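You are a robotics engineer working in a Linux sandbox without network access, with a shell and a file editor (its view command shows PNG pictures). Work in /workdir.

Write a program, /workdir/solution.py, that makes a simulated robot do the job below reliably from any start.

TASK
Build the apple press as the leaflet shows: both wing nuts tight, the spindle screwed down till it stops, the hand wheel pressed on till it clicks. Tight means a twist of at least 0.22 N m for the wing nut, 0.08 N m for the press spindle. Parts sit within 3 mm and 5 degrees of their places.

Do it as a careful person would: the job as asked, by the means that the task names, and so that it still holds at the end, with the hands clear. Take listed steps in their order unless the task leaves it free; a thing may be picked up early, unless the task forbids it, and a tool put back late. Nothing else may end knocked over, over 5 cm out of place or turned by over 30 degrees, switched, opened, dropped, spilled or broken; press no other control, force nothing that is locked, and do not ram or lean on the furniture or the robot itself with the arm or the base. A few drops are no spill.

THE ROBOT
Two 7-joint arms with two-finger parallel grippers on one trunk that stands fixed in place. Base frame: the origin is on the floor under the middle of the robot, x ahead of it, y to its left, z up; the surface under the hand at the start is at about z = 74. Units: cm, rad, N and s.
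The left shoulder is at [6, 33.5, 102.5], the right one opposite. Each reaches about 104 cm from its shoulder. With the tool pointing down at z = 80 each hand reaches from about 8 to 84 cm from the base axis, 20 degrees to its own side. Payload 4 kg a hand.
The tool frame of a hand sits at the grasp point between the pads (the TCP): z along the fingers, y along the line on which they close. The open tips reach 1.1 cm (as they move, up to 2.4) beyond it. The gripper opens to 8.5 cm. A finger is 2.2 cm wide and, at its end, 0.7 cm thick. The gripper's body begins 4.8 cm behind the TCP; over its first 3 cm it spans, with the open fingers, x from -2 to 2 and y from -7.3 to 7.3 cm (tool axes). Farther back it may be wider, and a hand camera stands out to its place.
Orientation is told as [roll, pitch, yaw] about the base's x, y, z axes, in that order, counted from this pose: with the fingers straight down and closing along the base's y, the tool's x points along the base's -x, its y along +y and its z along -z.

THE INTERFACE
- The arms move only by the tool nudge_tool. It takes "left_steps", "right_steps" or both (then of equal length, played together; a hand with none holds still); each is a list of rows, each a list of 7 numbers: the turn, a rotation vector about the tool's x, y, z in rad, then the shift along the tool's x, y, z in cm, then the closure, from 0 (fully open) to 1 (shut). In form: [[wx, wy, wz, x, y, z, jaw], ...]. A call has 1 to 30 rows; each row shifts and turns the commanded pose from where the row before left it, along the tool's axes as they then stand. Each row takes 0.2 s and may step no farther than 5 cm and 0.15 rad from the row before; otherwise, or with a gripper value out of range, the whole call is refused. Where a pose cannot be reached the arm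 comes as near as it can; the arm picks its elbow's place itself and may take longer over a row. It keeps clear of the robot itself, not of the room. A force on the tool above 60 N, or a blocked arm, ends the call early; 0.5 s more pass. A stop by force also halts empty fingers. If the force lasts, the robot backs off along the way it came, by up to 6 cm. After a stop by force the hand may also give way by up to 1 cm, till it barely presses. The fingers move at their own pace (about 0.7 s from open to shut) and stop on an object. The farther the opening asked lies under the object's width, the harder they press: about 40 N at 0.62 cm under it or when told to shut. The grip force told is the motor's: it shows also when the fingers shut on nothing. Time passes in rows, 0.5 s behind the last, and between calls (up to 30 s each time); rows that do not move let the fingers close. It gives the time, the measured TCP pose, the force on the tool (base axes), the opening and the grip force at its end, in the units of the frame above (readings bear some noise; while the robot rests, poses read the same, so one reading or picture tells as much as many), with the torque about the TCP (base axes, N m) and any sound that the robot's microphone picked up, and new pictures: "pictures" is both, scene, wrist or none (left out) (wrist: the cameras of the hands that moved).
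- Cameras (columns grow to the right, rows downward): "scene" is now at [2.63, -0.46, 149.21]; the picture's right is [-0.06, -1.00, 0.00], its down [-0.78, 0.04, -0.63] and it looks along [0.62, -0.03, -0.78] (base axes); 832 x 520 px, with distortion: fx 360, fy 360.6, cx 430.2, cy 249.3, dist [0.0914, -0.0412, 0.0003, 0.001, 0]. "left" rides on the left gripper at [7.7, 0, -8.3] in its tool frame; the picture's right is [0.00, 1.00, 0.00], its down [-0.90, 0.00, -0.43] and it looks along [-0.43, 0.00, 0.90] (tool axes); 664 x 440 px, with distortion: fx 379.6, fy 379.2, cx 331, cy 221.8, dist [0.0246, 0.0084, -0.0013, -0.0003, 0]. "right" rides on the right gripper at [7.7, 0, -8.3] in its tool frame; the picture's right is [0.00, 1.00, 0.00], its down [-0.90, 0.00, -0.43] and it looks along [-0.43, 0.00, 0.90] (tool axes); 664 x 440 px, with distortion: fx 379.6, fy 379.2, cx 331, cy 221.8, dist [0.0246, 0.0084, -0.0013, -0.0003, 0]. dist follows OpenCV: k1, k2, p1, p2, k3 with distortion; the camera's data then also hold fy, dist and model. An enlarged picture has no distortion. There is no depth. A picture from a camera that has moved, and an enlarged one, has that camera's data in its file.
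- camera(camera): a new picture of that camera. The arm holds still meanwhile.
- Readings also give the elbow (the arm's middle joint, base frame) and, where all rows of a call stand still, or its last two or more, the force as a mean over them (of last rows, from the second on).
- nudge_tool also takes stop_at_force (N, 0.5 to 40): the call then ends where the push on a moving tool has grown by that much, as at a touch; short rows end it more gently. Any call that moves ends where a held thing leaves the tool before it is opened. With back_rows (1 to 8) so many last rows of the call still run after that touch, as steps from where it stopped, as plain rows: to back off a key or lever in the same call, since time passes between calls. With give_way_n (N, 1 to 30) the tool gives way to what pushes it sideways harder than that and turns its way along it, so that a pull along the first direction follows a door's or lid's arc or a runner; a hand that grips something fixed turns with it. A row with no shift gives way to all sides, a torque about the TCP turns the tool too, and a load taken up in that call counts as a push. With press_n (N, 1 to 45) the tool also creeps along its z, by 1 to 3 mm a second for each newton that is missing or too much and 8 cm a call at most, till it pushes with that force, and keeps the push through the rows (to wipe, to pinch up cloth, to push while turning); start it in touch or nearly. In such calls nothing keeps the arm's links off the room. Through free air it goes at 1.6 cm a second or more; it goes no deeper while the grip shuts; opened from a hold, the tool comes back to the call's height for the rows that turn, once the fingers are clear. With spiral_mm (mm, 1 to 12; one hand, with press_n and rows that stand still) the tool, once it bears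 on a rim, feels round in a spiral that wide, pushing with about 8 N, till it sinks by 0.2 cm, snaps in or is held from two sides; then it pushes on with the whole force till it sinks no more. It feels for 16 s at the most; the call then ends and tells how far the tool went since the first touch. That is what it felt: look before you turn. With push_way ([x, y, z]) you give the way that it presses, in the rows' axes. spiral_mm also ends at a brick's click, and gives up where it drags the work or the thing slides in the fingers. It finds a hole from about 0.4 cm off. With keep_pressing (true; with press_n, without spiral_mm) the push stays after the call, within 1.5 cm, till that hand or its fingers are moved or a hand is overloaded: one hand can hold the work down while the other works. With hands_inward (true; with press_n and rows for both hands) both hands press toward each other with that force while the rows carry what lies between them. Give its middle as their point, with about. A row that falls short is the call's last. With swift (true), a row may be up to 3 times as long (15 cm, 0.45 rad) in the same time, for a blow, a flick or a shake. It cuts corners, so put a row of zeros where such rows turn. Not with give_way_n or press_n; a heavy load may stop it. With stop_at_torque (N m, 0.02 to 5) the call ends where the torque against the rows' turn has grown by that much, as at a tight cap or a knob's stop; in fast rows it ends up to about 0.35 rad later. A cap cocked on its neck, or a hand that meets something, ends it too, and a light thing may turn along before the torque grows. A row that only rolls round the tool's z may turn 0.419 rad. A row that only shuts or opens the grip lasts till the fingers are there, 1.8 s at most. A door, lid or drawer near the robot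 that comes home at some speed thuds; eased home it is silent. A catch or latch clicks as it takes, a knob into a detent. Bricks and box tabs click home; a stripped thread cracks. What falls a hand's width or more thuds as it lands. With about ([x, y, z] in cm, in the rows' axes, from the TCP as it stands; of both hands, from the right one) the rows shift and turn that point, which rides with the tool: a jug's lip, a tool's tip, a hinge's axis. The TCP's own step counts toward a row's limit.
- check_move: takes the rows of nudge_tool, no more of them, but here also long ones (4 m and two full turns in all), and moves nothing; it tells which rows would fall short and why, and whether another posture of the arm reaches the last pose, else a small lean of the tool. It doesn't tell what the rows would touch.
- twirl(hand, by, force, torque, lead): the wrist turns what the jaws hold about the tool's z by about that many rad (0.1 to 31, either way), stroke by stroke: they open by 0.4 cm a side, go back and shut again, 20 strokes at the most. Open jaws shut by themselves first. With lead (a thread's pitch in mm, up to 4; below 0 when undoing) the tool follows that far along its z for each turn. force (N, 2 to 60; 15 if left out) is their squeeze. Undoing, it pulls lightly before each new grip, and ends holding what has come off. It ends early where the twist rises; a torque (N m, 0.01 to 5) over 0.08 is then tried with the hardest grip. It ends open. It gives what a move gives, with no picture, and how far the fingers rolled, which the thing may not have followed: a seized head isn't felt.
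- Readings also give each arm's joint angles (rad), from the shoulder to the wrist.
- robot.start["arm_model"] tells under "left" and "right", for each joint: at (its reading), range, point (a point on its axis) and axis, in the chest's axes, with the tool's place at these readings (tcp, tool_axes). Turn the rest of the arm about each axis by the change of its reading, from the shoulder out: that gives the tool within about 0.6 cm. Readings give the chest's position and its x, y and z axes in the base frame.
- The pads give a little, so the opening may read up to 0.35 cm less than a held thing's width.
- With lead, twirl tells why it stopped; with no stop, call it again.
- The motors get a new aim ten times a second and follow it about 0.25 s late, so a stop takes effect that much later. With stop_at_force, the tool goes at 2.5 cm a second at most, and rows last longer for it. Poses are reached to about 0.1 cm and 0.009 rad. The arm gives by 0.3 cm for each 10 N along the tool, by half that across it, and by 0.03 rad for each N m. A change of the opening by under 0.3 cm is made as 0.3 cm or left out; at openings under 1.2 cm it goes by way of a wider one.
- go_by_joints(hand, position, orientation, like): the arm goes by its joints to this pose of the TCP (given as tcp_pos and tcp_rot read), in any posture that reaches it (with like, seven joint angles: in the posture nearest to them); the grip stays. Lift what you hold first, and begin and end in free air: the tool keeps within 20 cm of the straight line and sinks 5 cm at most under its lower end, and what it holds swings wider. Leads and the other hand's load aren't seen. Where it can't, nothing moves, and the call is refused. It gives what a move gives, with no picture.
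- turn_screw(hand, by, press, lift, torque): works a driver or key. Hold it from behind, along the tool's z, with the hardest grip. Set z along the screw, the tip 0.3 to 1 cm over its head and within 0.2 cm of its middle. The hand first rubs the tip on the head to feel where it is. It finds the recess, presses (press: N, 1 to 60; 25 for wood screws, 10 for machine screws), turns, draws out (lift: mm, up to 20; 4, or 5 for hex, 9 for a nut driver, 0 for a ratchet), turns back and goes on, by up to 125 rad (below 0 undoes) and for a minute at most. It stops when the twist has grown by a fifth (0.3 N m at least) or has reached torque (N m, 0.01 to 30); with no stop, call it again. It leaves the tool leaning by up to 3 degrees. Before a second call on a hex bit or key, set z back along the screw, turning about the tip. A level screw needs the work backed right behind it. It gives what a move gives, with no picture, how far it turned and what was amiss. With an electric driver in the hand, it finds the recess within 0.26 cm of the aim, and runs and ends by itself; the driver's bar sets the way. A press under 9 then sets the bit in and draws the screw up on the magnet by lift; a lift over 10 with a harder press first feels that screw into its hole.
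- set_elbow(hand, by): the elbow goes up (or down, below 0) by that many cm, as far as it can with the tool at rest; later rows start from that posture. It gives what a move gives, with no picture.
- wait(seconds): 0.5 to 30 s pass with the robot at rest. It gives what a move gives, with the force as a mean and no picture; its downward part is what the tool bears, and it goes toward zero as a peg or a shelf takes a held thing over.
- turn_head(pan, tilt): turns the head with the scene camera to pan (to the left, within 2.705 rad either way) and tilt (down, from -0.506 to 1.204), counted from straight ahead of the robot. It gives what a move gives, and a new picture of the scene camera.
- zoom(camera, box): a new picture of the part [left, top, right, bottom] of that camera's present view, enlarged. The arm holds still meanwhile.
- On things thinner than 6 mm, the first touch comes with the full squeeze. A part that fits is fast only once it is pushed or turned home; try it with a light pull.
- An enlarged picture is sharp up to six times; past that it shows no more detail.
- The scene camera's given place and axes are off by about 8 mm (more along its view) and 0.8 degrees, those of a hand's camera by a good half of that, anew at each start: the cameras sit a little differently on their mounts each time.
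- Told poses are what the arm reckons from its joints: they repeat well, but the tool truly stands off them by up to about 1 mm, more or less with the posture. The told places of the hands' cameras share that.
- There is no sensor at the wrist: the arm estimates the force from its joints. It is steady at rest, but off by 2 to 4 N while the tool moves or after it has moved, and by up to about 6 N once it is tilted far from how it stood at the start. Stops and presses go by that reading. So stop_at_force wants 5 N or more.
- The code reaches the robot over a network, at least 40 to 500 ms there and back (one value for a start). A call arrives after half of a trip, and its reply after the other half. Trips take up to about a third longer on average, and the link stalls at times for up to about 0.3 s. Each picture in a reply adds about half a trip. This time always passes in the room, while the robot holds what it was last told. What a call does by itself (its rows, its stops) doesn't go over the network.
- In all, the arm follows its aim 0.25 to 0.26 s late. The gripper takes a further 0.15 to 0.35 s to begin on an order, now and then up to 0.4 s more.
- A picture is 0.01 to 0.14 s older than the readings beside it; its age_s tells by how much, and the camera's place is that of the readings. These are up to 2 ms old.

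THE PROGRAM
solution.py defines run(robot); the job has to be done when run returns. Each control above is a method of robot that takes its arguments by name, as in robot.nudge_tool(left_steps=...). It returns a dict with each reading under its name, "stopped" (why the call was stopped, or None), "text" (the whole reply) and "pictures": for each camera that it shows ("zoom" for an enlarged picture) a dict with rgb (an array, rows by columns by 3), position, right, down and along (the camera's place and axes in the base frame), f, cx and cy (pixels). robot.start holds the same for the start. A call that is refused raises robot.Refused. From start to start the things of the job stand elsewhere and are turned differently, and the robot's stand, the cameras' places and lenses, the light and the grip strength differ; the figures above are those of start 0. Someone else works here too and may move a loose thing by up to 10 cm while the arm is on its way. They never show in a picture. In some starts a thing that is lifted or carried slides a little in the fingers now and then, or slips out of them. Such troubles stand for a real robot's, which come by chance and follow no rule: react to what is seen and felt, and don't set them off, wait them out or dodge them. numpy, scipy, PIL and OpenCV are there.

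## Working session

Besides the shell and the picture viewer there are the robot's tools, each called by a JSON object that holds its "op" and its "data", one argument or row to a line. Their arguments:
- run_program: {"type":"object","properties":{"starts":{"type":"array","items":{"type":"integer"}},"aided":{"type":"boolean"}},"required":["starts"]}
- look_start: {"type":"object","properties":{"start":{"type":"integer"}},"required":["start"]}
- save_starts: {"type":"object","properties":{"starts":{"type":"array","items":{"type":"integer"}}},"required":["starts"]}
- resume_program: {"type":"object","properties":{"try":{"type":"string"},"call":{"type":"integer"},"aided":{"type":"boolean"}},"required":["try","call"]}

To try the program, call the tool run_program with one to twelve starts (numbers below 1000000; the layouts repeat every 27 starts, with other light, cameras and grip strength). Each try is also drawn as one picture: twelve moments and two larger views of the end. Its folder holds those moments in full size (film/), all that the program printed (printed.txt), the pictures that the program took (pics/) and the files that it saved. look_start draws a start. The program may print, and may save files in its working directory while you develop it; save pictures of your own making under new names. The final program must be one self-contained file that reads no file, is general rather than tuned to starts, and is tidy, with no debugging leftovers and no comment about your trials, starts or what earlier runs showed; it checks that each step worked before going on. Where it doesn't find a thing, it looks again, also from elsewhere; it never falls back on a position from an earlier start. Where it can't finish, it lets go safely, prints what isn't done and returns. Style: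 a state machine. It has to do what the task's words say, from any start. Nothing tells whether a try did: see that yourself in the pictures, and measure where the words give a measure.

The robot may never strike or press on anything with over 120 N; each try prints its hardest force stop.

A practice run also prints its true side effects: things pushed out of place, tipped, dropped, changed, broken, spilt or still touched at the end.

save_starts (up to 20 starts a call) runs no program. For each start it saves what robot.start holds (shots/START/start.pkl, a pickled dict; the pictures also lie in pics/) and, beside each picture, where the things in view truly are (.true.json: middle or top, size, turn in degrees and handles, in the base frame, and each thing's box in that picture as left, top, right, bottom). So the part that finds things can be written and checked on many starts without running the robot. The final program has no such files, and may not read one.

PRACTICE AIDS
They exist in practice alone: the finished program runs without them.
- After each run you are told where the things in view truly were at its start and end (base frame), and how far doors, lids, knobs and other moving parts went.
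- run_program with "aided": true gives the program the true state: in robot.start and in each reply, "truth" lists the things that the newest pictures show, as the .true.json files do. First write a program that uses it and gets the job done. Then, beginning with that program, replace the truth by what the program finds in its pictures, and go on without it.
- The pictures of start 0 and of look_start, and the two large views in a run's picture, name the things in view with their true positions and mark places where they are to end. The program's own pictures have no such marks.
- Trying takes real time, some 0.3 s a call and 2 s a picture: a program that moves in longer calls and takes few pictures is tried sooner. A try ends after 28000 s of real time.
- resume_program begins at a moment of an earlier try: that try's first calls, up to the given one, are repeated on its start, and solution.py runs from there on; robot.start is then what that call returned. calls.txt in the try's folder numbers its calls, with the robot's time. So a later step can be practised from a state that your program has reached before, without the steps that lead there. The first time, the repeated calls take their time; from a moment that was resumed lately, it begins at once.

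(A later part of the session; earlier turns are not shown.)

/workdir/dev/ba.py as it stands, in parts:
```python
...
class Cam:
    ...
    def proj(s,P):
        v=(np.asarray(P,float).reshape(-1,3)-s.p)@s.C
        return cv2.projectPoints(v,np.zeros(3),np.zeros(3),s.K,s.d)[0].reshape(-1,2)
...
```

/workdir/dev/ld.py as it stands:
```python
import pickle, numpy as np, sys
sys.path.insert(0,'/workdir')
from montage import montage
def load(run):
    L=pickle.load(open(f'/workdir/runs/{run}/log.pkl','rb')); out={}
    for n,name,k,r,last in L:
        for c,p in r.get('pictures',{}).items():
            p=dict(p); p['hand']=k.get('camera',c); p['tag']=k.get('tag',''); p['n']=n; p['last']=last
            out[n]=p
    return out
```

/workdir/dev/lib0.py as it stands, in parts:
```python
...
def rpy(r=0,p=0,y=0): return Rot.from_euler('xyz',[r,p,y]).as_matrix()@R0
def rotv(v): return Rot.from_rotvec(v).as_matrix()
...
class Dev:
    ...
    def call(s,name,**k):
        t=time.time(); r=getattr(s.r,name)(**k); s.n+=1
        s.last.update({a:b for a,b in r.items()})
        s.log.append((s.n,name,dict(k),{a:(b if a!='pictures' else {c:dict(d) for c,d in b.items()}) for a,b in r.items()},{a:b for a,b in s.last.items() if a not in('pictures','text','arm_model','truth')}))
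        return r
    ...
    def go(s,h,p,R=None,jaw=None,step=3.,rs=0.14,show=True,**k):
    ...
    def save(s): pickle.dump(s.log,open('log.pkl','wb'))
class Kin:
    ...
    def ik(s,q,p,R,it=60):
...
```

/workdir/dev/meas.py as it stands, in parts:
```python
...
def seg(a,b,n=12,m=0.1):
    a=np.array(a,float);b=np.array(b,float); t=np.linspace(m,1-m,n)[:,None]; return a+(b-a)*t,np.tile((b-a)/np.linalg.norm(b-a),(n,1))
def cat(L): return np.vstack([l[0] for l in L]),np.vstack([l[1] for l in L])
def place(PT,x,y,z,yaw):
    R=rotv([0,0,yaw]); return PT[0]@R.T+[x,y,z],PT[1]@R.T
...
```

View /workdir/tmp/m1.png

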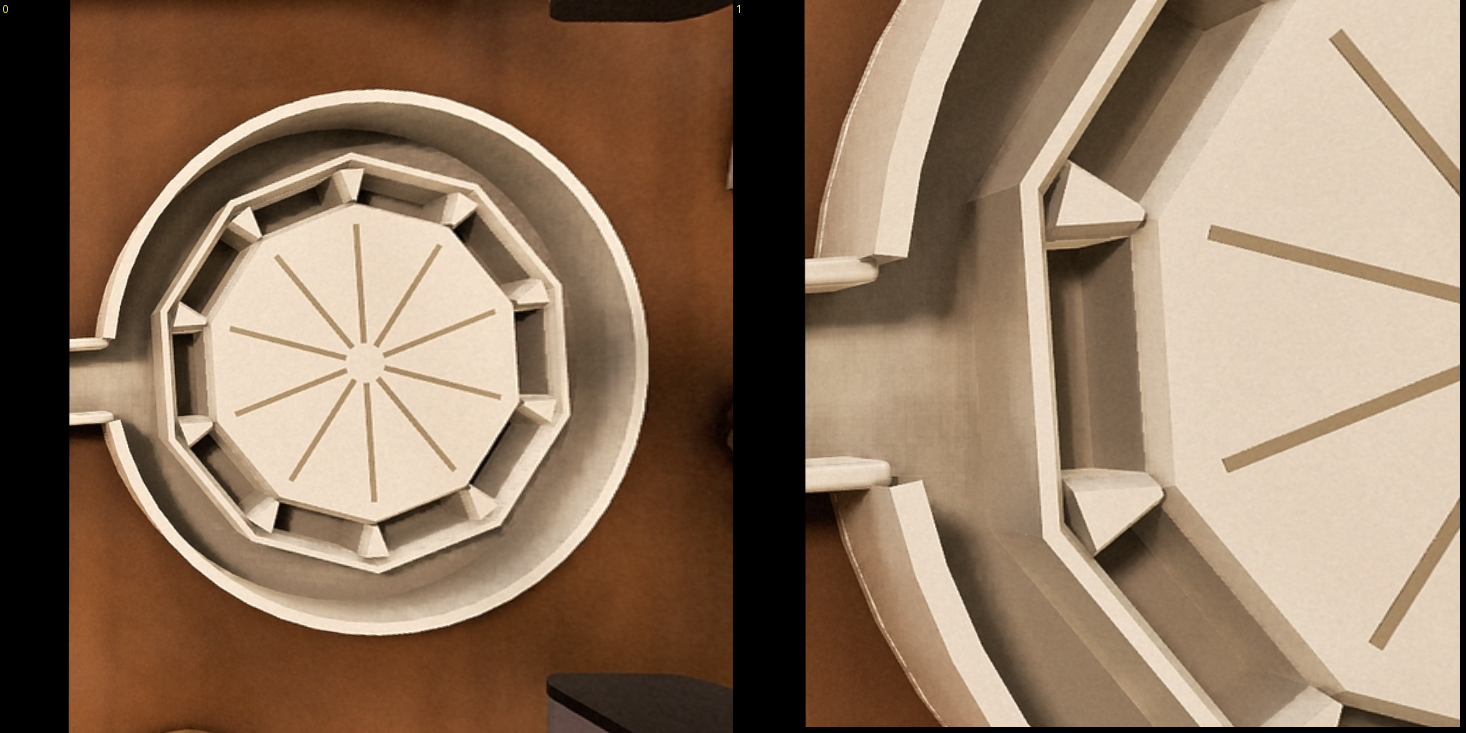

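```bash
cd /workdir; cat > tmp/t.py <<'EOF'
import sys; sys.path.insert(0,'dev')
from meas import *
import pickle
def orth(cam,x0,x1,y0,y1,z,res):
    X,Y=np.meshgrid(np.arange(x0,x1,res),np.arange(y0,y1,res),indexing='ij'); u=cam.proj(np.c_[X.ravel(),Y.ravel(),np.full(X.size,z)]).astype(np.float32).reshape(*X.shape,2)
    return cv2.remap(cam.pic['rgb'],u[...,0],u[...,1],cv2.INTER_LINEAR,borderMode=cv2.BORDER_REPLICATE)
def field(im):
    f=cv2.GaussianBlur(np.log(im.astype(np.float32)+20),(0,0),1); gx=cv2.Sobel(f,-1,0,1)/8; gy=cv2.Sobel(f,-1,1,0)/8
    a=(gx*gx-gy*gy).sum(2); b=(2*gx*gy).sum(2); m=np.hypot(a,b)+0.04**2; return a/m,b/m
def base(q,c):
    L=11.6;f=-8.7;b=8.45
    return place(cat([seg((f,-L,0),(f,L,0),40),seg((b,-L,0),(b,L,0),40),seg((f,L,0),(b,L,0),30),seg((f,-L,0),(b,-L,0),30)]),q['x'],q['y'],q['z'],q['yaw'])
ims=[]
for i in range(14):
    s=pickle.load(open(f'shots/{i}/start.pkl','rb')); cams=[Cam(s['pictures'][h]) for h in('left','right')]
    res=.2; A=0;B=0
    for c in cams:
        a,b=field(orth(c,45,95,-30,40,79.4,res)); A=A+a;B=B+b
    best=(-1,)
    for yaw in np.radians(np.arange(-25,26,1.5)):
        Pp,T=base(dict(x=0,y=0,z=0,yaw=yaw),None); k=np.round(Pp[:,:2]/res).astype(int)+80; ph=2*np.arctan2(T[:,1],T[:,0])+np.pi
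        ka=np.zeros((161,161),np.float32);kb=ka.copy(); np.add.at(ka,(k[:,0],k[:,1]),np.cos(ph)); np.add.at(kb,(k[:,0],k[:,1]),np.sin(ph))
        S=cv2.filter2D(A,-1,ka,borderType=0)+cv2.filter2D(B,-1,kb,borderType=0); j=np.unravel_index(S.argmax(),S.shape)
        best=max(best,(S.max()/len(Pp),45+j[0]*res,-30+j[1]*res,np.degrees(yaw)))
    _,x,y,yaw=best; out=[]
    for sy in (33.5,-33.5):
        for off in (0,10.1*np.sign(sy)):
            d=np.hypot(x-off*np.sin(np.radians(yaw))-5.8,y+off-sy); out.append(102.5-30.95+np.sqrt(max(73.3**2-d*d,0)))
    print(i,np.round(best,2),'zmax L centre, L post, R centre, R post',np.round(out,1))
    ims.append(np.rot90(orth(Cam(s['pictures']['scene']),35,110,-70,70,74,.2),2).copy())
EOF
python3 tmp/t.py
```

```text
0 [ 1.09 65.8  -4.2  -1.  ] zmax L centre, L post, R centre, R post [ 90.3 103.  101.8 109.3]
1 [ 1.14 67.4   4.6   0.5 ] zmax L centre, L post, R centre, R post [ 98.8 106.7  82.8  99.5]
2 [ 0.94 65.6   0.2  -1.  ] zmax L centre, L post, R centre, R post [ 97.8 106.7  97.3 107.1]
3 [ 0.97 71.6   5.2  -1.  ] zmax L centre, L post, R centre, R post [87.1 97.8 71.6 87.3]
4 [ 1.29 66.2   5.   -1.  ] zmax L centre, L post, R centre, R post [101.8 108.5  87.1 102.2]
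5 [ 0.93 65.    9.2  -4.  ] zmax L centre, L post, R centre, R post [107.3 111.3  78.3 101.4]
6 [ 1.11 67.2  10.    0.5 ] zmax L centre, L post, R centre, R post [104.  109.4  71.6  93.4]
7 [ 1.04 66.6  15.    0.5 ] zmax L centre, L post, R centre, R post [108.1 111.8  71.6  85.4]
8 [ 1.06 66.8  -5.2   0.5 ] zmax L centre, L post, R centre, R post [ 84.  100.6 100.7 107.7]
9 [ 1.07 67.    9.8   0.5 ] zmax L centre, L post, R centre, R post [104.2 109.7  71.6  94.2]
10 [ 0.75 66.   14.8   0.5 ] zmax L centre, L post, R centre, R post [109.  112.6  71.6  88.3]
11 [ 0.71 67.2   7.   -2.5 ] zmax L centre, L post, R centre, R post [101.6 107.3  71.6  98.6]
12 [ 1.08 67.   -5.2   0.5 ] zmax L centre, L post, R centre, R post [ 82.9 100.2 100.3 107.4]
13 [ 0.91 67.   10.   -1.  ] zmax L centre, L post, R centre, R post [104.3 109.3  71.6  94.6]
```

```bash
cd /workdir; python3 - <<'EOF'
import pickle,numpy as np
L=pickle.load(open('runs/004_start0/log.pkl','rb'))
for n,name,k,r,last in L:
    if name in('zoom','camera') and n>12:
        h=k['camera']; print(n,h[0],last[h+'_tcp_pos'],np.round(last[h+'_tcp_rot'],2),np.round(last[h+'_joint angles'],2),np.round(last[h+'_elbow']),last[h+'_contact_force'],last[h+'_torque'])
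for n,name,k,r,last in L:
    if n in (53,125): print(r['text'])
EOF
```

```text
16 r [61.17, -27.04, 100.21] [-0.01 -0.    0.  ] [-0.31  0.8  -0.97  1.1   0.64  1.52  2.62] [ 34. -43. 132.] [-0.2, 0.1, -1.6] [-0.04, 0.03, 0.02]
19 r [52.34, -32.14, 99.7] [ 0.  -0.3  0.3] [-0.93  0.56 -1.32  1.78  0.65  0.97  2.86] [ 18. -51. 138.] [-0.2, -0.5, -0.9] [-0.06, -0.13, 0.19]
22 r [63.54, -21.41, 100.23] [-0.   0.  -0.8] [-0.1   0.82 -0.78  0.94  0.54  1.55  1.84] [ 36. -37. 132.] [-1.0, -0.6, -0.2] [-0.09, -0.25, 0.02]
25 r [68.93, -19.12, 100.14] [ 0.    0.   -1.57] [ 0.07  0.95 -0.58  0.57  0.47  1.68  1.2 ] [ 40. -31. 127.] [0.6, -0.7, 0.1] [0.11, 0.0, 0.14]
28 r [73.18, -21.5, 99.3] [ 0.    0.   -2.24] [ 0.15  1.16 -0.45  0.08  0.44  1.91  0.71] [ 44. -28. 119.] [-0.5, -0.6, -0.3] [0.14, -0.13, -0.12]
31 r [49.02, -29.96, 99.89] [ 0.3 -0.3 -0.3] [-1.13  0.43 -1.39  1.96  0.43  0.72  2.47] [ 12. -49. 141.] [-1.2, 0.7, -0.3] [-0.08, -0.28, 0.0]
34 r [54.29, -18.76, 100.11] [-0.3 -0.2  0. ] [-0.05  0.66 -0.99  1.44  0.88  1.48  2.1 ] [ 31. -35. 136.] [-0.8, 0.2, -0.5] [-0.15, -0.14, -0.16]
37 r [69.26, -29.85, 89.2] [ 0. -0. -0.] [-0.28  1.09 -1.01  0.92  0.85  1.48  2.68] [ 41. -44. 123.] [0.2, -0.7, 1.2] [0.02, 0.12, -0.03]
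40 r [71.65, -29.71, 89.36] [0.   0.18 0.  ] [ 0.03  1.33 -0.91  0.07  0.88  1.95  3.05] [ 47. -33. 113.] [0.1, -3.1, 0.3] [0.32, -0.09, -0.17]
43 r [61.57, -29.69, 87.54] [-0.  -0.5 -0. ] [-0.54  0.75 -0.96  1.91  1.4   0.65  1.88] [ 30. -48. 134.] [-0.3, 0.2, -0.4] [-0.09, -0.21, -0.05]
46 r [66.5, -30.02, 84.85] [ 0. -0. -0.] [-0.36  1.11 -1.06  1.13  0.92  1.36  2.57] [ 41. -47. 122.] [-2.6, 2.2, 0.1] [-0.21, -0.25, -0.01]
49 r [76.13, -30.98, 88.4] [ 0.  -0.3 -0. ] [-0.36  1.09 -1.06  1.07  1.06  1.16  2.57] [ 40. -47. 122.] [-0.9, 0.7, -0.5] [-0.16, -0.14, -0.02]
52 r [80.36, -29.49, 88.29] [ 0.04 -0.09 -0.65] [ 0.04  1.34 -0.92  0.08  0.93  1.66  2.4 ] [ 47. -32. 113.] [-1.4, 0.4, -1.0] [-0.14, -0.26, 0.12]
55 r [80.41, -29.36, 88.2] [ 0.05 -0.08 -0.78] [ 0.05  1.35 -0.9   0.03  0.93  1.68  2.29] [ 47. -31. 112.] [-0.9, 0.1, 0.4] [0.02, -0.33, -0.21]
58 r [77.3, -50.04, 86.52] [ 0.   -0.1  -0.07] [-0.41  1.38 -1.56  0.41  1.49  1.64  3.06] [ 43. -50. 111.] [-0.7, 1.5, -0.3] [-0.23, -0.16, -0.4]
61 r [70.8, -49.17, 84.53] [ 0.01 -0.59 -0.3 ] [-0.88  1.39 -1.54  1.64  1.92  1.25  2.  ] [ 31. -66. 111.] [-0.4, 1.7, -1.1] [-0.24, -0.12, -0.24]
64 r [78.4, -50.89, 84.64] [ 0.04 -0.07 -1.1 ] [-0.26  1.41 -1.52  0.1   1.54  1.66  2.2 ] [ 46. -45. 110.] [0.5, -0.5, 0.2] [0.18, 0.0, 0.05]
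67 r [74.66, -48.51, 85.77] [-0.02  0.05 -0.67] [-0.22  1.4  -1.8   0.03  1.79  1.81  2.66] [ 46. -43. 110.] [0.4, -1.1, -0.6] [0.29, -0.05, -0.2]
70 r [58.26, -44.99, 85.51] [-0.  -0.6  0. ] [-1.08  1.58 -1.85  2.08  1.95  1.49  2.18] [ 25. -71. 102.] [-0.4, 1.3, -0.9] [-0.14, -0.27, -0.36]
73 r [60.99, -59.53, 87.53] [ 0.   0.3 -0. ] [-0.27  1.15  0.54  0.55  2.81 -1.77  0.55] [ 43. -44. 119.] [-2.2, -0.8, 0.7] [0.26, -0.5, -0.21]
76 r [49.43, -59.48, 85.46] [ 0.01 -0.6  -0.  ] [-0.96  0.56 -0.21  2.08  1.8  -0.32  2.06] [ 18. -52. 138.] [1.2, -0.3, -1.7] [0.11, -0.04, -0.15]
79 r [57.66, -33.41, 89.47] [0.   0.31 0.  ] [ 0.32  0.93  0.76  1.1   2.64 -1.61  0.36] [ 38. -23. 127.] [-1.0, -1.3, -0.6] [0.27, -0.17, -0.34]
82 r [47.51, -33.38, 86.47] [-0.01 -0.5  -0.  ] [ 0.71  0.45  0.95  2.41  1.39 -0.4   1.75] [ 21. -21. 140.] [-0.1, 1.7, 1.2] [-0.07, 0.08, -0.2]
83 r [47.51, -33.38, 86.47] [-0.01 -0.5  -0.  ] [ 0.71  0.45  0.95  2.41  1.39 -0.4   1.75] [ 21. -21. 140.] [-0.1, 1.7, 1.2] [-0.07, 0.08, -0.2]
88 r [49.51, -1.99, 83.99] [0.  0.4 0. ] [ 0.85  1.1   0.88  1.03  2.31 -1.71 -0.09] [ 32.  -5. 121.] [-3.0, 2.3, 0.5] [-0.44, -0.33, 0.11]
91 r [41.03, -1.98, 82.78] [-0.  -0.5  0. ] [ 1.66  0.77  1.    2.12  2.25 -0.3  -0.1 ] [  4.  -3. 132.] [-1.1, 0.3, 0.3] [0.04, 0.02, -0.18]
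94 r [46.56, -1.14, 84.45] [ 0.   -0.   -1.57] [ 1.29  0.98  1.2   1.57  2.2  -1.26 -1.5 ] [ 17.   1. 125.] [-0.7, -0.4, 0.1] [0.06, -0.1, 0.04]
97 r [48.74, -2.98, 88.57] [ 0.  -0.2 -0. ] [ 1.27  0.72  0.96  1.69  2.51 -0.89 -0.12] [ 15.  -6. 134.] [-0.2, 0.1, -0.3] [-0.02, 0.04, -0.22]
102 r [54.78, -2.94, 104.91] [ 0.  -0.1 -0. ] [ 1.03  0.7   1.    1.07  2.59 -1.53 -0.21] [ 21. -10. 134.] [-1.0, 0.0, 1.6] [-0.04, -0.17, -0.09]
105 r [44.66, -2.94, 100.33] [-0.  -0.7  0. ] [ 2.    0.63  1.5   2.    2.75 -0.51 -0.42] [ -3. -10. 136.] [-1.8, -0.4, -1.5] [0.29, -0.38, -0.06]
108 r [59.19, -13.07, 100.64] [-0.  -0.7  0. ] [ 1.36  0.51  1.18  1.9   2.56 -0.4   0.08] [ 11. -13. 139.] [-0.8, 0.6, -1.4] [-0.09, -0.37, -0.15]
111 r [62.71, -16.67, 104.94] [ 0.  -0.3  0.6] [ 0.67  0.55  0.79  1.28  2.56 -1.24  0.73] [ 24. -20. 138.] [-1.2, 0.2, -0.8] [0.01, -0.15, -0.05]
115 l [59.28, 22.11, 101.96] [ 0.   -0.   -0.01] [-0.06  0.64 -0.52  1.12  0.31  1.45  2.74] [ 31.  35. 136.] [-1.5, -0.6, -0.7] [0.02, -0.25, 0.2]
118 l [51.06, 18.51, 99.78] [ 0.   -0.31  0.2 ] [ 0.06  0.31 -0.48  1.74  0.43  0.93  2.21] [ 19.  33. 143.] [-1.4, 0.3, 0.2] [-0.06, -0.08, 0.19]
121 l [61.61, 27.47, 100.89] [ 0.   -0.01 -0.75] [-0.35  1.25 -1.97  1.08  1.45  2.05  3.06] [ 43.  48. 117.] [0.8, -0.1, -0.9] [-0.02, 0.17, 0.12]
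124 l [61.54, 27.45, 100.86] [ 0.01 -0.02 -0.76] [-0.36  1.25 -1.97  1.1   1.45  2.04  3.07] [ 43.  48. 116.] [0.2, 0.3, -0.4] [0.01, 0.21, 0.25]
127 l [61.4, 27.31, 100.73] [ 0.02 -0.03 -0.77] [-0.36  1.26 -1.99  1.12  1.47  2.05  3.06] [ 43.  48. 116.] [0.7, 0.8, -0.8] [-0.08, 0.27, 0.19]
130 l [48.03, 18.98, 99.93] [ 0.3 -0.3 -0.3] [-0.33  0.77 -1.58  1.82  1.17  1.55  1.94] [ 33.  44. 133.] [-0.2, 0.8, -0.7] [0.07, 0.04, 0.21]
133 l [53.32, 30.12, 100.12] [-0.3 -0.2 -0. ] [-0.9   1.1  -1.85  1.66  1.03  1.42  2.3 ] [ 28.  63. 122.] [-0.4, -0.2, -1.7] [-0.08, 0.06, 0.07]
136 l [70.75, 21.15, 90.94] [-0.02  0.17 -0.  ] [ 0.14  1.32 -1.3   0.06  1.23  1.97  2.92] [ 46.  28. 114.] [1.6, 2.0, -3.7] [-0.27, 0.44, 0.27]
139 l [57.19, 20.47, 90.02] [-0.  -0.5 -0. ] [-0.46  0.87 -1.31  1.96  1.51  1.03  1.62] [ 34.  48. 130.] [-0.5, 1.3, -1.3] [-0.05, -0.16, 0.08]
142 l [68.69, 43.05, 95.31] [0.01 0.16 0.  ] [-0.28  1.27 -1.67  0.34  1.56  2.05  3.06] [ 44.  45. 116.] [-1.0, -0.2, 1.2] [0.04, -0.18, 0.13]
145 l [56.85, 44.18, 91.94] [-0.  -0.5  0. ] [-1.09  1.29 -1.82  1.95  1.61  1.39  2.21] [ 24.  69. 115.] [-1.3, 1.0, -0.5] [-0.06, -0.08, 0.13]
148 l [56.3, 27.52, 97.38] [0.  0.4 0. ] [-0.27  1.13 -1.37  0.85  0.88  2.05  2.5 ] [ 42.  44. 121.] [1.5, 0.9, -2.3] [0.01, 0.44, 0.33]
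151 l [41.76, 27.58, 92.79] [ 0.  -0.5  0. ] [-0.94  0.53 -1.61  2.39  1.35  0.81  1.55] [ 17.  50. 139.] [-0.6, 3.1, -3.0] [-0.38, -0.19, -0.08]
154 l [50.26, 30.71, 95.84] [ 0.08 -0.13 -1.15] [-0.61  1.45 -2.22  1.76  1.4   2.05  3.06] [ 39.  58. 108.] [1.3, -0.9, -1.5] [0.2, 0.24, 0.07]
clock: 54.1
left_tcp_pos: [43.0, 29.95, 112.03]
left_tcp_rot: [0.0, -0.002, 0.002]
left_contact_force: [0.1, 0.0, -1.8]
left_torque: [-0.01, 0.11, 0.23]
left_finger_gap: 8.48
left_grip_force: 0.1
left_joint angles: [-0.38, 0.173, -0.562, 1.459, 0.093, 1.536, 2.964]
left_elbow: [12.18, 36.09, 144.0]
right_tcp_pos: [80.36, -29.4, 88.19]
right_tcp_rot: [0.042, -0.089, -0.714]
right_contact_force: [0.1, -2.0, -0.2]
right_torque: [0.3, 0.12, 0.02]
right_finger_gap: 8.52
right_grip_force: 0.1
right_joint angles: [0.049, 1.344, -0.906, 0.054, 0.932, 1.674, 2.344]
right_elbow: [46.91, -31.81, 112.51]
right hand out of reach, approached as far as the arm can: row 1 (row 1: joint 4 at its end (1 is at the shoulder); short by 0.5 cm and 0.07 rad)
right joints allow a turn about the tool's z of: [5.411, -0.698]
chest position: [-0.02, 0.01, 102.49]
chest axes: [[1.0, 0.0, 0.0], [0.0, 1.0, 0.0], [0.0, 0.0, 1.0]]
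head pan, tilt: [-0.056, 0.895]
clock: 140.0
left_tcp_pos: [61.42, 27.35, 100.75]
left_tcp_rot: [0.009, -0.021, -0.761]
left_contact_force: [0.2, 1.0, -0.6]
left_torque: [-0.02, 0.23, 0.25]
left_finger_gap: 8.48
left_grip_force: 0.1
left_joint angles: [-0.358, 1.248, -1.969, 1.108, 1.447, 2.04, 3.06]
left_elbow: [42.69, 48.29, 116.4]
left hand out of reach, approached as far as the arm can: row 1 (row 1: joint 6, 7 at its end (1 is at the shoulder); short by 1.1 cm and 0.14 rad)
right_tcp_pos: [45.11, -30.01, 108.01]
right_tcp_rot: [-0.002, -0.004, 0.002]
right_contact_force: [-0.1, -0.5, -0.1]
right_torque: [0.19, -0.2, 0.01]
right_finger_gap: 8.52
right_grip_force: 0.0
right_joint angles: [0.88, 0.274, 1.066, 1.557, 2.901, -1.449, 0.202]
right_elbow: [14.3, -24.3, 142.78]
left joints allow a turn about the tool's z of: [0.0, -6.283]
chest position: [-0.02, 0.01, 102.49]
chest axes: [[1.0, 0.0, 0.0], [0.0, 1.0, 0.0], [0.0, 0.0, 1.0]]
head pan, tilt: [-0.056, 0.895]
```

```bash
cd /workdir; cat > dev/e3.py <<'EOF'
def run(robot):
    d=Dev(robot)
    for h,s in (('left',1),('right',-1)):
        K=Kin(robot.start,h); R=rpy(0,0,0.3*s); p=np.array([45,25*s,108.])
        q,e=K.ik([0,0.3,-0.6,1.4,0.2,1.5,2.3],p,R)
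        r=d.call('go_by_joints',hand=h,position=list(p),orientation=[0,0,0.3*s],like=list(q)); print(np.round(q,2),r[h+'_joint angles'],r['clock'],r[h+'_tcp_pos'],r[h+'_tcp_rot'])
    for jaw in (0,0.5,1):
        for h in ('right','left'): d.jaw[h]=jaw
        d.call('nudge_tool',left_steps=[[0,0,0,0,0,0,jaw]],right_steps=[[0,0,0,0,0,0,jaw]])
        for h in ('right','left'):
            d.call('zoom',camera=h,box=[91,120,571,438] if jaw==0 else [181,240,481,438]); d.log[-1][2]['tag']='finger'
    for h in ('right','left'): d.jaw[h]=0
    for h,s in (('right',-1),('left',1)):
        for p,r in [((55,12*s,104),(0,-0.1,0)),((48,8*s,103),(0,-0.45,0.3*s)),((55,22*s,102),(0.3*s,-0.2,0)),((55,20*s,102),(-0.3*s,-0.2,0.8*s)),((58,22*s,102),(-0.2*s,-0.2,1.6*s)),((58,22*s,102),(-0.2*s,-0.4,2.6*s))]:
            if r[2]*s>1: R=rotv([0,-0.3,0])@rpy(0,0,r[2])
            else: R=rpy(*r)
            if r[2]*s>2: d.go(h,p,rpy(0,0,2.1*s),show=False)
            d.go(h,p,R,show=False); d.go(h,p,R)
            d.call('camera',camera=h); d.log[-1][2]['tag']='cal'
        d.go(h,[45,30*s,108],rpy(0,0,0.8*s))
    d.save()
EOF
cat dev/lib0.py dev/e3.py > solution.py
```

```text
(no output)
```

{"op": "run_program", "data": {
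  "starts": [1,2,3,7]
}}

```text
start 1: the program ran to its end; ended at 56 s after 51 calls; force stops 0; side effects: none; picture: runs/005_start1/film.png
truly, at the start (base frame, cm): steel juice cup middle [71.0, -45.8, 75.8], turned -87.0 degrees; juice pan middle [74.0, -21.1, 75.3], turned -96.0 degrees; basket stave middle [52.0, 46.2, 79.1], turned -89.0 degrees; basket stave middle [52.1, 42.2, 79.1], turned -89.0 degrees; basket stave middle [52.2, 38.2, 79.1], turned -89.0 degrees; basket stave middle [52.3, 34.2, 79.1], turned -89.0 degrees; basket stave middle [52.4, 30.2, 79.1], turned -89.0 degrees; basket stave middle [57.0, 46.3, 79.1], turned -89.0 degrees; basket stave middle [57.1, 42.3, 79.1], turned -89.0 degrees; basket stave middle [57.2, 38.3, 79.1], turned -89.0 degrees; basket stave middle [57.3, 34.3, 79.1], turned -89.0 degrees; basket stave middle [57.4, 30.3, 79.1], turned -89.0 degrees; basket hoop middle [70.5, 27.5, 74.9], turned 114.0 degrees; pressing plate middle [71.9, 45.7, 78.3], turned -104.0 degrees; cross beam middle [53.6, -20.1, 75.0], turned 126.0 degrees; wing nut middle [47.2, 0.9, 74.7], turned 121.0 degrees
truly, at the end (base frame, cm): steel juice cup middle [71.0, -45.8, 75.8], turned -87.0 degrees; juice pan middle [74.0, -21.1, 75.3], turned -96.0 degrees; basket stave middle [52.0, 46.2, 79.1], turned -89.0 degrees; basket stave middle [52.1, 42.2, 79.1], turned -89.0 degrees; basket stave middle [52.2, 38.2, 79.1], turned -89.0 degrees; basket stave middle [52.3, 34.2, 79.1], turned -89.0 degrees; basket stave middle [52.4, 30.2, 79.1], turned -89.0 degrees; basket stave middle [57.0, 46.3, 79.1], turned -89.0 degrees; basket stave middle [57.1, 42.3, 79.1], turned -89.0 degrees; basket stave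 middle [57.2, 38.3, 79.1], turned -89.0 degrees; basket stave middle [57.3, 34.3, 79.1], turned -89.0 degrees; basket stave middle [57.4, 30.3, 79.1], turned -89.0 degrees; basket hoop middle [70.5, 27.5, 74.9], turned 114.0 degrees; pressing plate middle [71.9, 45.7, 78.3], turned -104.0 degrees; cross beam middle [53.6, -20.1, 75.0], turned 126.0 degrees; wing nut middle [47.2, 0.9, 74.7], turned 121.0 degrees
t [ 55.   -12.   104.08] err [0.   0.   0.08] [-0.005   0.004  -0.0025] F [-0.4, 3.2, 0.4] gap 8.52 0.0 q [0.103, 0.552, -0.588, 1.225, 0.36, 1.377, 2.473] None
16 right t 14.8 at [ 47.99  -7.96 102.94] err [-0.01  0.04 -0.06] [0.0009 0.0029 0.003 ] F [-1.4, 3.4, -0.1] gap 8.52 0.0 q [0.531, 0.312, -0.332, 1.66, 0.585, 1.061, 1.747] None
19 right t 17.9 at [ 54.96 -21.96 102.02] err [-0.04  0.04  0.02] [ 0.001  -0.003   0.0002] F [-2.3, 3.1, -0.3] gap 8.52 0.1 q [0.225, 0.456, -0.326, 1.443, 0.524, 1.281, 2.436] None
22 right t 21.3 at [ 54.98 -19.95 101.89] err [-0.02  0.05 -0.11] [0.0036 0.0035 0.002 ] F [-0.5, 2.6, 1.3] gap 8.52 0.1 q [0.044, 0.281, -0.291, 1.7, 0.155, 0.822, 1.977] None
25 right t 24.4 at [ 58.05 -22.07 102.02] err [ 0.05 -0.07  0.02] [-0.0047 -0.004  -0.0003] F [-1.9, 4.4, -0.6] gap 8.52 0.0 q [0.183, 0.358, -0.094, 1.553, 0.143, 0.946, 1.21] None
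29 right t 29.0 at [ 58.   -22.04 101.98] err [ 0.   -0.04 -0.02] [-0.0018 -0.0023 -0.0011] F [-1.1, 1.6, -1.1] gap 8.52 0.0 q [0.354, 0.351, 0.148, 1.56, 0.021, 0.941, 0.309] None
31 right t 32.6 at [ 45.03 -29.96 108.11] err [0.03 0.04 0.11] [0.0001 0.0071 0.001 ] F [0.2, 2.3, -1.3] gap 8.52 0.1 q [-0.061, 0.206, -0.171, 1.517, 0.035, 1.429, 2.231] None
33 left t 35.6 at [ 55.    12.05 103.99] err [ 0.    0.05 -0.01] [ 0.003   0.002  -0.0007] F [1.0, -1.5, -1.8] gap 8.48 0.0 q [0.106, 0.548, -0.576, 1.23, 0.353, 1.37, 2.482] None
36 left t 38.3 at [ 48.06   7.93 102.98] err [ 0.06 -0.07 -0.02] [ 0.0003  0.0053 -0.0031] F [-0.2, -1.8, 2.4] gap 8.48 0.0 q [0.527, 0.314, -0.333, 1.655, 0.583, 1.063, 1.752] None
39 left t 41.4 at [ 54.99  21.91 102.01] err [-0.01 -0.09  0.01] [ 0.0039 -0.003   0.0028] F [-0.2, -0.2, 2.6] gap 8.48 0.0 q [0.23, 0.459, -0.325, 1.44, 0.527, 1.286, 2.431] None
42 left t 44.7 at [ 55.05  20.01 101.99] err [ 0.05  0.01 -0.01] [-0.0015  0.0028 -0.0058] F [-2.0, -1.0, 2.6] gap 8.48 0.1 q [0.044, 0.281, -0.293, 1.693, 0.155, 0.827, 1.981] None
45 left t 47.8 at [ 57.99  22.05 101.95] err [-0.01  0.05 -0.05] [-0.0024 -0.0002 -0.0017] F [-3.4, -0.6, 1.1] gap 8.48 0.1 q [0.176, 0.356, -0.098, 1.555, 0.134, 0.944, 1.216] None
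49 left t 52.4 at [ 58.    21.96 102.11] err [ 0.   -0.04  0.11] [0.0047 0.0041 0.0059] F [-2.3, 0.8, 1.9] gap 8.48 0.0 q [0.361, 0.354, 0.152, 1.548, 0.023, 0.955, 0.302] None
51 left t 56.2 at [ 44.99  29.99 107.92] err [-0.01 -0.01 -0.08] [0.    0.    0.001] F [-0.2, -1.2, 1.1] gap 8.48 0.2 q [-0.059, 0.199, -0.166, 1.531, 0.033, 1.414, 2.234] None

start 2: the program ran to its end; ended at 50 s after 51 calls; force stops 0; side effects: none; picture: runs/005_start2/film.png
truly, at the start (base frame, cm): steel juice cup middle [54.3, -47.6, 75.8], turned 10.0 degrees; juice pan middle [71.0, -23.9, 75.3], turned -90.0 degrees; basket stave middle [50.0, 34.3, 79.1], turned -73.0 degrees; basket stave middle [51.1, 30.4, 79.1], turned -73.0 degrees; basket stave middle [52.3, 26.6, 79.1], turned -73.0 degrees; basket stave middle [53.4, 22.8, 79.1], turned -73.0 degrees; basket stave middle [54.6, 18.9, 79.1], turned -73.0 degrees; basket stave middle [54.7, 35.7, 79.1], turned -73.0 degrees; basket stave middle [55.9, 31.9, 79.1], turned -73.0 degrees; basket stave middle [57.1, 28.0, 79.1], turned -73.0 degrees; basket stave middle [58.2, 24.2, 79.1], turned -73.0 degrees; basket stave middle [59.4, 20.4, 79.1], turned -73.0 degrees; basket hoop middle [74.9, 22.0, 74.9], turned -93.0 degrees; pressing plate middle [86.0, 42.0, 78.3], turned 107.0 degrees; cross beam middle [50.4, -31.0, 75.0], turned -87.0 degrees; wing nut middle [59.7, -39.9, 74.7], turned -135.0 degrees
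truly, at the end (base frame, cm): steel juice cup middle [54.3, -47.6, 75.8], turned 10.0 degrees; juice pan middle [71.0, -23.9, 75.3], turned -90.0 degrees; basket stave middle [50.0, 34.3, 79.1], turned -73.0 degrees; basket stave middle [51.1, 30.4, 79.1], turned -73.0 degrees; basket stave middle [52.3, 26.6, 79.1], turned -73.0 degrees; basket stave middle [53.4, 22.8, 79.1], turned -73.0 degrees; basket stave middle [54.6, 18.9, 79.1], turned -73.0 degrees; basket stave middle [54.7, 35.7, 79.1], turned -73.0 degrees; basket stave middle [55.9, 31.9, 79.1], turned -73.0 degrees; basket stave middle [57.1, 28.0, 79.1], turned -73.0 degrees; basket stave middle [58.2, 24.2, 79.1], turned -73.0 degrees; basket stave middle [59.4, 20.4, 79.1], turned -73.0 degrees; basket hoop middle [74.9, 22.0, 74.9], turned -93.0 degrees; pressing plate middle [86.0, 42.0, 78.3], turned 107.0 degrees; cross beam middle [50.4, -31.0, 75.0], turned -87.0 degrees; wing nut middle [59.7, -39.9, 74.7], turned -135.0 degrees
 [ 55.   -12.02 103.99] err [ 0.   -0.02 -0.01] [-0.     0.004  0.004] F [-0.2, 1.0, -0.6] gap 8.5 0.1 q [0.094, 0.552, -0.595, 1.23, 0.36, 1.37, 2.478] None
16 right t 12.8 at [ 48.05  -7.99 102.96] err [ 0.05  0.01 -0.04] [-0.0017  0.0037 -0.0013] F [0.2, 0.7, 1.1] gap 8.5 0.0 q [0.539, 0.316, -0.319, 1.655, 0.583, 1.066, 1.747] None
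19 right t 15.5 at [ 54.93 -22.07 102.03] err [-0.07 -0.07  0.03] [-0.0049  0.001  -0.006 ] F [-1.3, 0.2, -1.3] gap 8.5 0.1 q [0.236, 0.459, -0.314, 1.438, 0.522, 1.29, 2.435] None
22 right t 18.5 at [ 54.96 -19.98 101.92] err [-0.04  0.02 -0.08] [0.0007 0.0007 0.002 ] F [-0.7, 0.6, -0.6] gap 8.5 0.0 q [0.054, 0.278, -0.281, 1.7, 0.155, 0.822, 1.979] None
25 right t 21.2 at [ 57.96 -22.08 101.91] err [-0.04 -0.08 -0.09] [-0.0038 -0.005   0.0047] F [-1.9, -0.5, -0.4] gap 8.5 0.0 q [0.185, 0.354, -0.089, 1.56, 0.136, 0.937, 1.218] None
29 right t 25.3 at [ 57.96 -21.94 101.99] err [-0.04  0.06 -0.01] [ 0.0015 -0.0002  0.0039] F [-0.1, 0.7, -0.3] gap 8.5 0.0 q [0.335, 0.351, 0.12, 1.559, 0.03, 0.941, 0.304] None
31 right t 28.6 at [ 45.03 -29.92 108.07] err [0.03 0.08 0.07] [-0.0043 -0.0013 -0.001 ] F [0.3, 0.8, -0.8] gap 8.5 0.0 q [-0.075, 0.201, -0.192, 1.524, 0.042, 1.419, 2.222] None
33 left t 31.4 at [ 55.07  12.06 104.04] err [0.07 0.06 0.04] [-0.007   0.002  -0.0057] F [-0.8, -1.8, 0.1] gap 8.47 0.1 q [0.093, 0.546, -0.588, 1.234, 0.349, 1.361, 2.489] None
36 left t 33.7 at [ 48.02   7.97 102.94] err [ 0.02 -0.03 -0.06] [-0.0026  0.0023 -0.0029] F [-0.9, -0.9, 0.2] gap 8.47 0.0 q [0.532, 0.311, -0.325, 1.662, 0.581, 1.056, 1.751] None
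39 left t 36.4 at [ 55.01  21.96 101.99] err [ 0.01 -0.04 -0.01] [ 0.0049  0.001  -0.004 ] F [-0.9, -0.8, -0.5] gap 8.47 0.1 q [0.232, 0.461, -0.319, 1.438, 0.525, 1.288, 2.44] None
42 left t 39.5 at [ 55.02  20.03 101.92] err [ 0.02  0.03 -0.08] [-0.0019 -0.0077 -0.0054] F [-0.2, -1.4, 0.2] gap 8.47 0.1 q [0.049, 0.274, -0.286, 1.709, 0.157, 0.808, 1.979] None
45 left t 42.2 at [ 58.02  22.12 101.98] err [ 0.02  0.12 -0.02] [0.0055 0.003  0.0003] F [-1.7, -1.3, 0.1] gap 8.47 0.0 q [0.185, 0.36, -0.089, 1.546, 0.138, 0.955, 1.215] None
49 left t 46.3 at [ 58.01  21.99 102.1 ] err [ 0.01 -0.01  0.1 ] [ 0.0023  0.0021 -0.0034] F [-0.2, -0.4, 0.0] gap 8.47 0.0 q [0.333, 0.353, 0.119, 1.552, 0.031, 0.948, 0.302] None
51 left t 49.7 at [ 44.94  30.05 107.92] err [-0.06  0.05 -0.08] [-0.0042 -0.0015 -0.002 ] F [0.7, -0.8, 0.8] gap 8.47 0.1 q [-0.051, 0.195, -0.15, 1.536, 0.026, 1.41, 2.243] None

start 3: the program ran to its end; ended at 59 s after 51 calls; force stops 0; side effects: none; picture: runs/005_start3/film.png
truly, at the start (base frame, cm): steel juice cup middle [59.5, -41.0, 75.8], turned -164.0 degrees; juice pan middle [75.4, -21.4, 75.3], turned -90.0 degrees; basket stave middle [52.2, 42.8, 79.1], turned -83.0 degrees; basket stave middle [52.7, 38.9, 79.1], turned -83.0 degrees; basket stave middle [53.2, 34.9, 79.1], turned -83.0 degrees; basket stave middle [53.7, 30.9, 79.1], turned -83.0 degrees; basket stave middle [54.2, 26.9, 79.1], turned -83.0 degrees; basket stave middle [57.2, 43.4, 79.1], turned -83.0 degrees; basket stave middle [57.7, 39.5, 79.1], turned -83.0 degrees; basket stave middle [58.2, 35.5, 79.1], turned -83.0 degrees; basket stave middle [58.7, 31.5, 79.1], turned -83.0 degrees; basket stave middle [59.2, 27.6, 79.1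], turned -83.0 degrees; basket hoop middle [71.0, 25.8, 74.9], turned 84.0 degrees; pressing plate middle [81.9, 43.3, 78.3], turned -59.0 degrees; cross beam middle [53.5, -13.7, 75.0], turned 94.0 degrees; wing nut middle [60.4, -12.6, 74.7], turned 170.0 degrees
truly, at the end (base frame, cm): steel juice cup middle [59.5, -41.0, 75.8], turned -164.0 degrees; juice pan middle [75.4, -21.4, 75.3], turned -90.0 degrees; basket stave middle [52.2, 42.8, 79.1], turned -83.0 degrees; basket stave middle [52.7, 38.9, 79.1], turned -83.0 degrees; basket stave middle [53.2, 34.9, 79.1], turned -83.0 degrees; basket stave middle [53.7, 30.9, 79.1], turned -83.0 degrees; basket stave middle [54.2, 26.9, 79.1], turned -83.0 degrees; basket stave middle [57.2, 43.4, 79.1], turned -83.0 degrees; basket stave middle [57.7, 39.5, 79.1], turned -83.0 degrees; basket stave middle [58.2, 35.5, 79.1], turned -83.0 degrees; basket stave middle [58.7, 31.5, 79.1], turned -83.0 degrees; basket stave middle [59.2, 27.6, 79.1], turned -83.0 degrees; basket hoop middle [71.0, 25.8, 74.9], turned 84.0 degrees; pressing plate middle [81.9, 43.3, 78.3], turned -59.0 degrees; cross beam middle [53.5, -13.7, 75.0], turned 94.0 degrees; wing nut middle [60.4, -12.6, 74.7], turned 170.0 degrees
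97 -11.9  104.02] err [-0.03  0.1   0.02] [ 0.002  -0.003  -0.0038] F [0.5, 1.0, -0.1] gap 8.48 0.1 q [0.105, 0.545, -0.579, 1.236, 0.353, 1.361, 2.477] None
16 right t 16.5 at [ 47.95  -7.92 102.98] err [-0.05  0.08 -0.02] [ 0.0049  0.0037 -0.0033] F [0.3, 2.8, -0.7] gap 8.48 0.1 q [0.508, 0.316, -0.361, 1.658, 0.593, 1.068, 1.733] None
19 right t 19.5 at [ 54.96 -21.93 102.04] err [-0.04  0.07  0.04] [-0.    -0.008 -0.002] F [0.7, 2.3, 0.0] gap 8.48 0.0 q [0.209, 0.459, -0.354, 1.447, 0.541, 1.285, 2.417] None
22 right t 23.0 at [ 55.02 -19.99 102.03] err [0.02 0.01 0.03] [ 0.0013 -0.0056  0.    ] F [0.2, 1.6, -1.0] gap 8.48 0.0 q [0.024, 0.279, -0.321, 1.702, 0.175, 0.819, 1.958] None
25 right t 26.1 at [ 58.02 -22.09 102.04] err [ 0.02 -0.09  0.04] [ 0.0013 -0.0042 -0.0003] F [0.7, 1.9, -0.1] gap 8.48 0.1 q [0.157, 0.356, -0.124, 1.555, 0.15, 0.944, 1.203] None
29 right t 30.7 at [ 57.97 -22.01 102.03] err [-0.03 -0.01  0.03] [ 0.002  -0.0011  0.0019] F [1.6, 1.8, -0.9] gap 8.48 0.0 q [0.309, 0.349, 0.087, 1.559, 0.045, 0.941, 0.29] None
31 right t 34.3 at [ 44.96 -30.02 107.99] err [-0.04 -0.02 -0.01] [-0.0014 -0.0014  0.006 ] F [0.5, 0.6, -1.8] gap 8.48 0.0 q [-0.11, 0.202, -0.23, 1.527, 0.047, 1.417, 2.224] None
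33 left t 38.7 at [ 55.07  11.95 103.9 ] err [ 0.07 -0.05 -0.1 ] [-0.004   0.004  -0.0034] F [-0.1, 0.6, -0.7] gap 8.48 0.0 q [0.105, 0.548, -0.574, 1.23, 0.346, 1.363, 2.489] None
36 left t 41.4 at [ 48.06   7.95 103.  ] err [ 0.06 -0.05  0.  ] [-0.0029 -0.003  -0.0067] F [-0.1, 0.8, -1.7] gap 8.48 0.0 q [0.534, 0.307, -0.323, 1.665, 0.585, 1.051, 1.751] None
39 left t 44.4 at [ 54.96  21.89 102.  ] err [-0.04 -0.11  0.  ] [ 0.0049  0.005  -0.003 ] F [0.1, 0.3, -2.2] gap 8.48 0.0 q [0.236, 0.461, -0.318, 1.436, 0.524, 1.292, 2.442] None
42 left t 47.7 at [ 54.94  19.9  101.97] err [-0.06 -0.1  -0.03] [ 0.0071 -0.0042 -0.0016] F [0.0, 0.6, 0.2] gap 8.48 0.0 q [0.063, 0.276, -0.279, 1.703, 0.169, 0.82, 1.962] None
45 left t 50.8 at [ 57.92  22.04 101.98] err [-0.08  0.04 -0.02] [-0.0004  0.0029 -0.0017] F [0.3, 1.8, -1.1] gap 8.48 0.0 q [0.183, 0.358, -0.089, 1.55, 0.131, 0.953, 1.22] None
49 left t 55.6 at [ 57.96  21.93 101.97] err [-0.04 -0.07 -0.03] [-0.0031 -0.0028 -0.0039] F [-0.3, 0.3, -1.5] gap 8.48 0.0 q [0.335, 0.349, 0.12, 1.562, 0.03, 0.935, 0.304] None
51 left t 59.1 at [ 45.03  29.95 108.06] err [ 0.03 -0.05  0.06] [0.0049 0.0022 0.001 ] F [-0.8, 2.2, -2.3] gap 8.48 0.0 q [-0.077, 0.204, -0.195, 1.522, 0.044, 1.422, 2.218] None

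start 7: the program ran to its end; ended at 74 s after 51 calls; force stops 0; side effects: none; picture: runs/005_start7/film.png
truly, at the start (base frame, cm): steel juice cup middle [49.6, -32.2, 75.8], turned -2.0 degrees; juice pan middle [92.1, -25.0, 75.3], turned 168.0 degrees; basket stave middle [58.2, 49.7, 79.1], turned -92.0 degrees; basket stave middle [58.1, 45.7, 79.1], turned -92.0 degrees; basket stave middle [57.9, 41.7, 79.1], turned -92.0 degrees; basket stave middle [57.8, 37.7, 79.1], turned -92.0 degrees; basket stave middle [57.7, 33.7, 79.1], turned -92.0 degrees; basket stave middle [63.2, 49.5, 79.1], turned -92.0 degrees; basket stave middle [63.1, 45.5, 79.1], turned -92.0 degrees; basket stave middle [62.9, 41.5, 79.1], turned -92.0 degrees; basket stave middle [62.8, 37.5, 79.1], turned -92.0 degrees; basket stave middle [62.7, 33.5, 79.1], turned -92.0 degrees; basket hoop middle [78.9, 47.8, 74.9], turned -43.0 degrees; pressing plate middle [55.7, 61.4, 78.3], turned -36.0 degrees; cross beam middle [51.3, -10.7, 75.0], turned -69.0 degrees; wing nut middle [71.4, -1.7, 74.7], turned 100.0 degrees
truly, at the end (base frame, cm): steel juice cup middle [49.6, -32.2, 75.8], turned -2.0 degrees; juice pan middle [92.1, -25.0, 75.3], turned 168.0 degrees; basket stave middle [58.2, 49.7, 79.1], turned -92.0 degrees; basket stave middle [58.1, 45.7, 79.1], turned -92.0 degrees; basket stave middle [57.9, 41.7, 79.1], turned -92.0 degrees; basket stave middle [57.8, 37.7, 79.1], turned -92.0 degrees; basket stave middle [57.7, 33.7, 79.1], turned -92.0 degrees; basket stave middle [63.2, 49.5, 79.1], turned -92.0 degrees; basket stave middle [63.1, 45.5, 79.1], turned -92.0 degrees; basket stave middle [62.9, 41.5, 79.1], turned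 -92.0 degrees; basket stave middle [62.8, 37.5, 79.1], turned -92.0 degrees; basket stave middle [62.7, 33.5, 79.1], turned -92.0 degrees; basket hoop middle [78.9, 47.8, 74.9], turned -43.0 degrees; pressing plate middle [55.7, 61.4, 78.3], turned -36.0 degrees; cross beam middle [51.3, -10.7, 75.0], turned -69.0 degrees; wing nut middle [71.4, -1.7, 74.7], turned 100.0 degrees
.   103.97] err [-0.02  0.   -0.03] [-0.004  -0.005   0.0036] F [0.6, -2.3, 1.9] gap 8.48 0.0 q [0.101, 0.545, -0.585, 1.239, 0.361, 1.361, 2.477] None
16 right t 30.2 at [ 48.02  -7.97 102.92] err [ 0.02  0.03 -0.08] [ 0.0052  0.0015 -0.0018] F [0.2, -1.8, 1.5] gap 8.48 0.0 q [0.527, 0.312, -0.332, 1.662, 0.583, 1.056, 1.745] None
19 right t 33.5 at [ 55.01 -22.02 102.01] err [ 0.01 -0.02  0.01] [-0.002  -0.006  -0.0024] F [-2.2, -2.4, 2.0] gap 8.48 0.1 q [0.227, 0.456, -0.325, 1.447, 0.529, 1.278, 2.429] None
22 right t 37.2 at [ 55.02 -19.97 101.9 ] err [ 0.02  0.03 -0.1 ] [ 0.0021 -0.0007  0.0064] F [-1.6, -1.1, 1.0] gap 8.48 0.0 q [0.044, 0.279, -0.293, 1.702, 0.159, 0.819, 1.977] None
25 right t 40.4 at [ 57.95 -21.95 101.9 ] err [-0.05  0.05 -0.1 ] [-0.0017 -0.0021 -0.0023] F [0.5, -1.0, 1.6] gap 8.48 0.1 q [0.185, 0.356, -0.096, 1.557, 0.141, 0.944, 1.204] None
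29 right t 45.3 at [ 58.02 -22.05 101.99] err [ 0.02 -0.05 -0.01] [-0.0018 -0.0023  0.0049] F [-0.2, -1.4, 1.6] gap 8.48 0.0 q [0.356, 0.351, 0.15, 1.56, 0.017, 0.939, 0.316] None
31 right t 49.1 at [ 44.91 -29.84 107.96] err [-0.09  0.16 -0.04] [-0.0014 -0.0014 -0.003 ] F [0.3, -1.6, 1.5] gap 8.48 0.0 q [-0.051, 0.197, -0.162, 1.532, 0.033, 1.414, 2.225] None
33 left t 52.2 at [ 55.03  12.06 104.  ] err [0.03 0.06 0.  ] [ 0.002   0.002  -0.0038] F [0.6, -1.5, 1.1] gap 8.51 0.1 q [0.096, 0.552, -0.593, 1.23, 0.361, 1.372, 2.477] None
36 left t 55.2 at [ 48.07   8.01 102.93] err [ 0.07  0.01 -0.07] [-0.0043  0.0018 -0.0017] F [1.5, -1.4, -1.2] gap 8.51 0.1 q [0.527, 0.312, -0.33, 1.662, 0.585, 1.056, 1.749] None
39 left t 58.6 at [ 55.03  21.98 102.04] err [ 0.03 -0.02  0.04] [-0.    -0.001 -0.003] F [1.3, -2.2, -0.2] gap 8.51 0.0 q [0.225, 0.457, -0.326, 1.44, 0.525, 1.285, 2.44] None
42 left t 62.1 at [ 54.97  19.94 101.89] err [-0.03 -0.06 -0.11] [-0.0015  0.0056 -0.0074] F [1.6, -0.9, 1.5] gap 8.51 0.0 q [0.045, 0.283, -0.291, 1.695, 0.157, 0.829, 1.979] None
45 left t 65.4 at [ 57.96  22.02 102.06] err [-0.04  0.02  0.06] [0.0015 0.0049 0.0023] F [0.4, -1.5, -0.5] gap 8.51 0.2 q [0.18, 0.36, -0.096, 1.545, 0.138, 0.958, 1.211] None
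49 left t 70.4 at [ 58.06  21.97 102.05] err [ 0.06 -0.03  0.05] [ 0.0018 -0.0023 -0.0029] F [-0.6, -1.3, -0.4] gap 8.51 0.1 q [0.353, 0.353, 0.145, 1.555, 0.023, 0.942, 0.311] None
51 left t 74.2 at [ 44.94  29.95 108.09] err [-0.06 -0.05  0.09] [0.0021 0.0022 0.003 ] F [1.7, -2.6, -0.9] gap 8.51 0.0 q [-0.061, 0.201, -0.173, 1.524, 0.037, 1.422, 2.224] None
```

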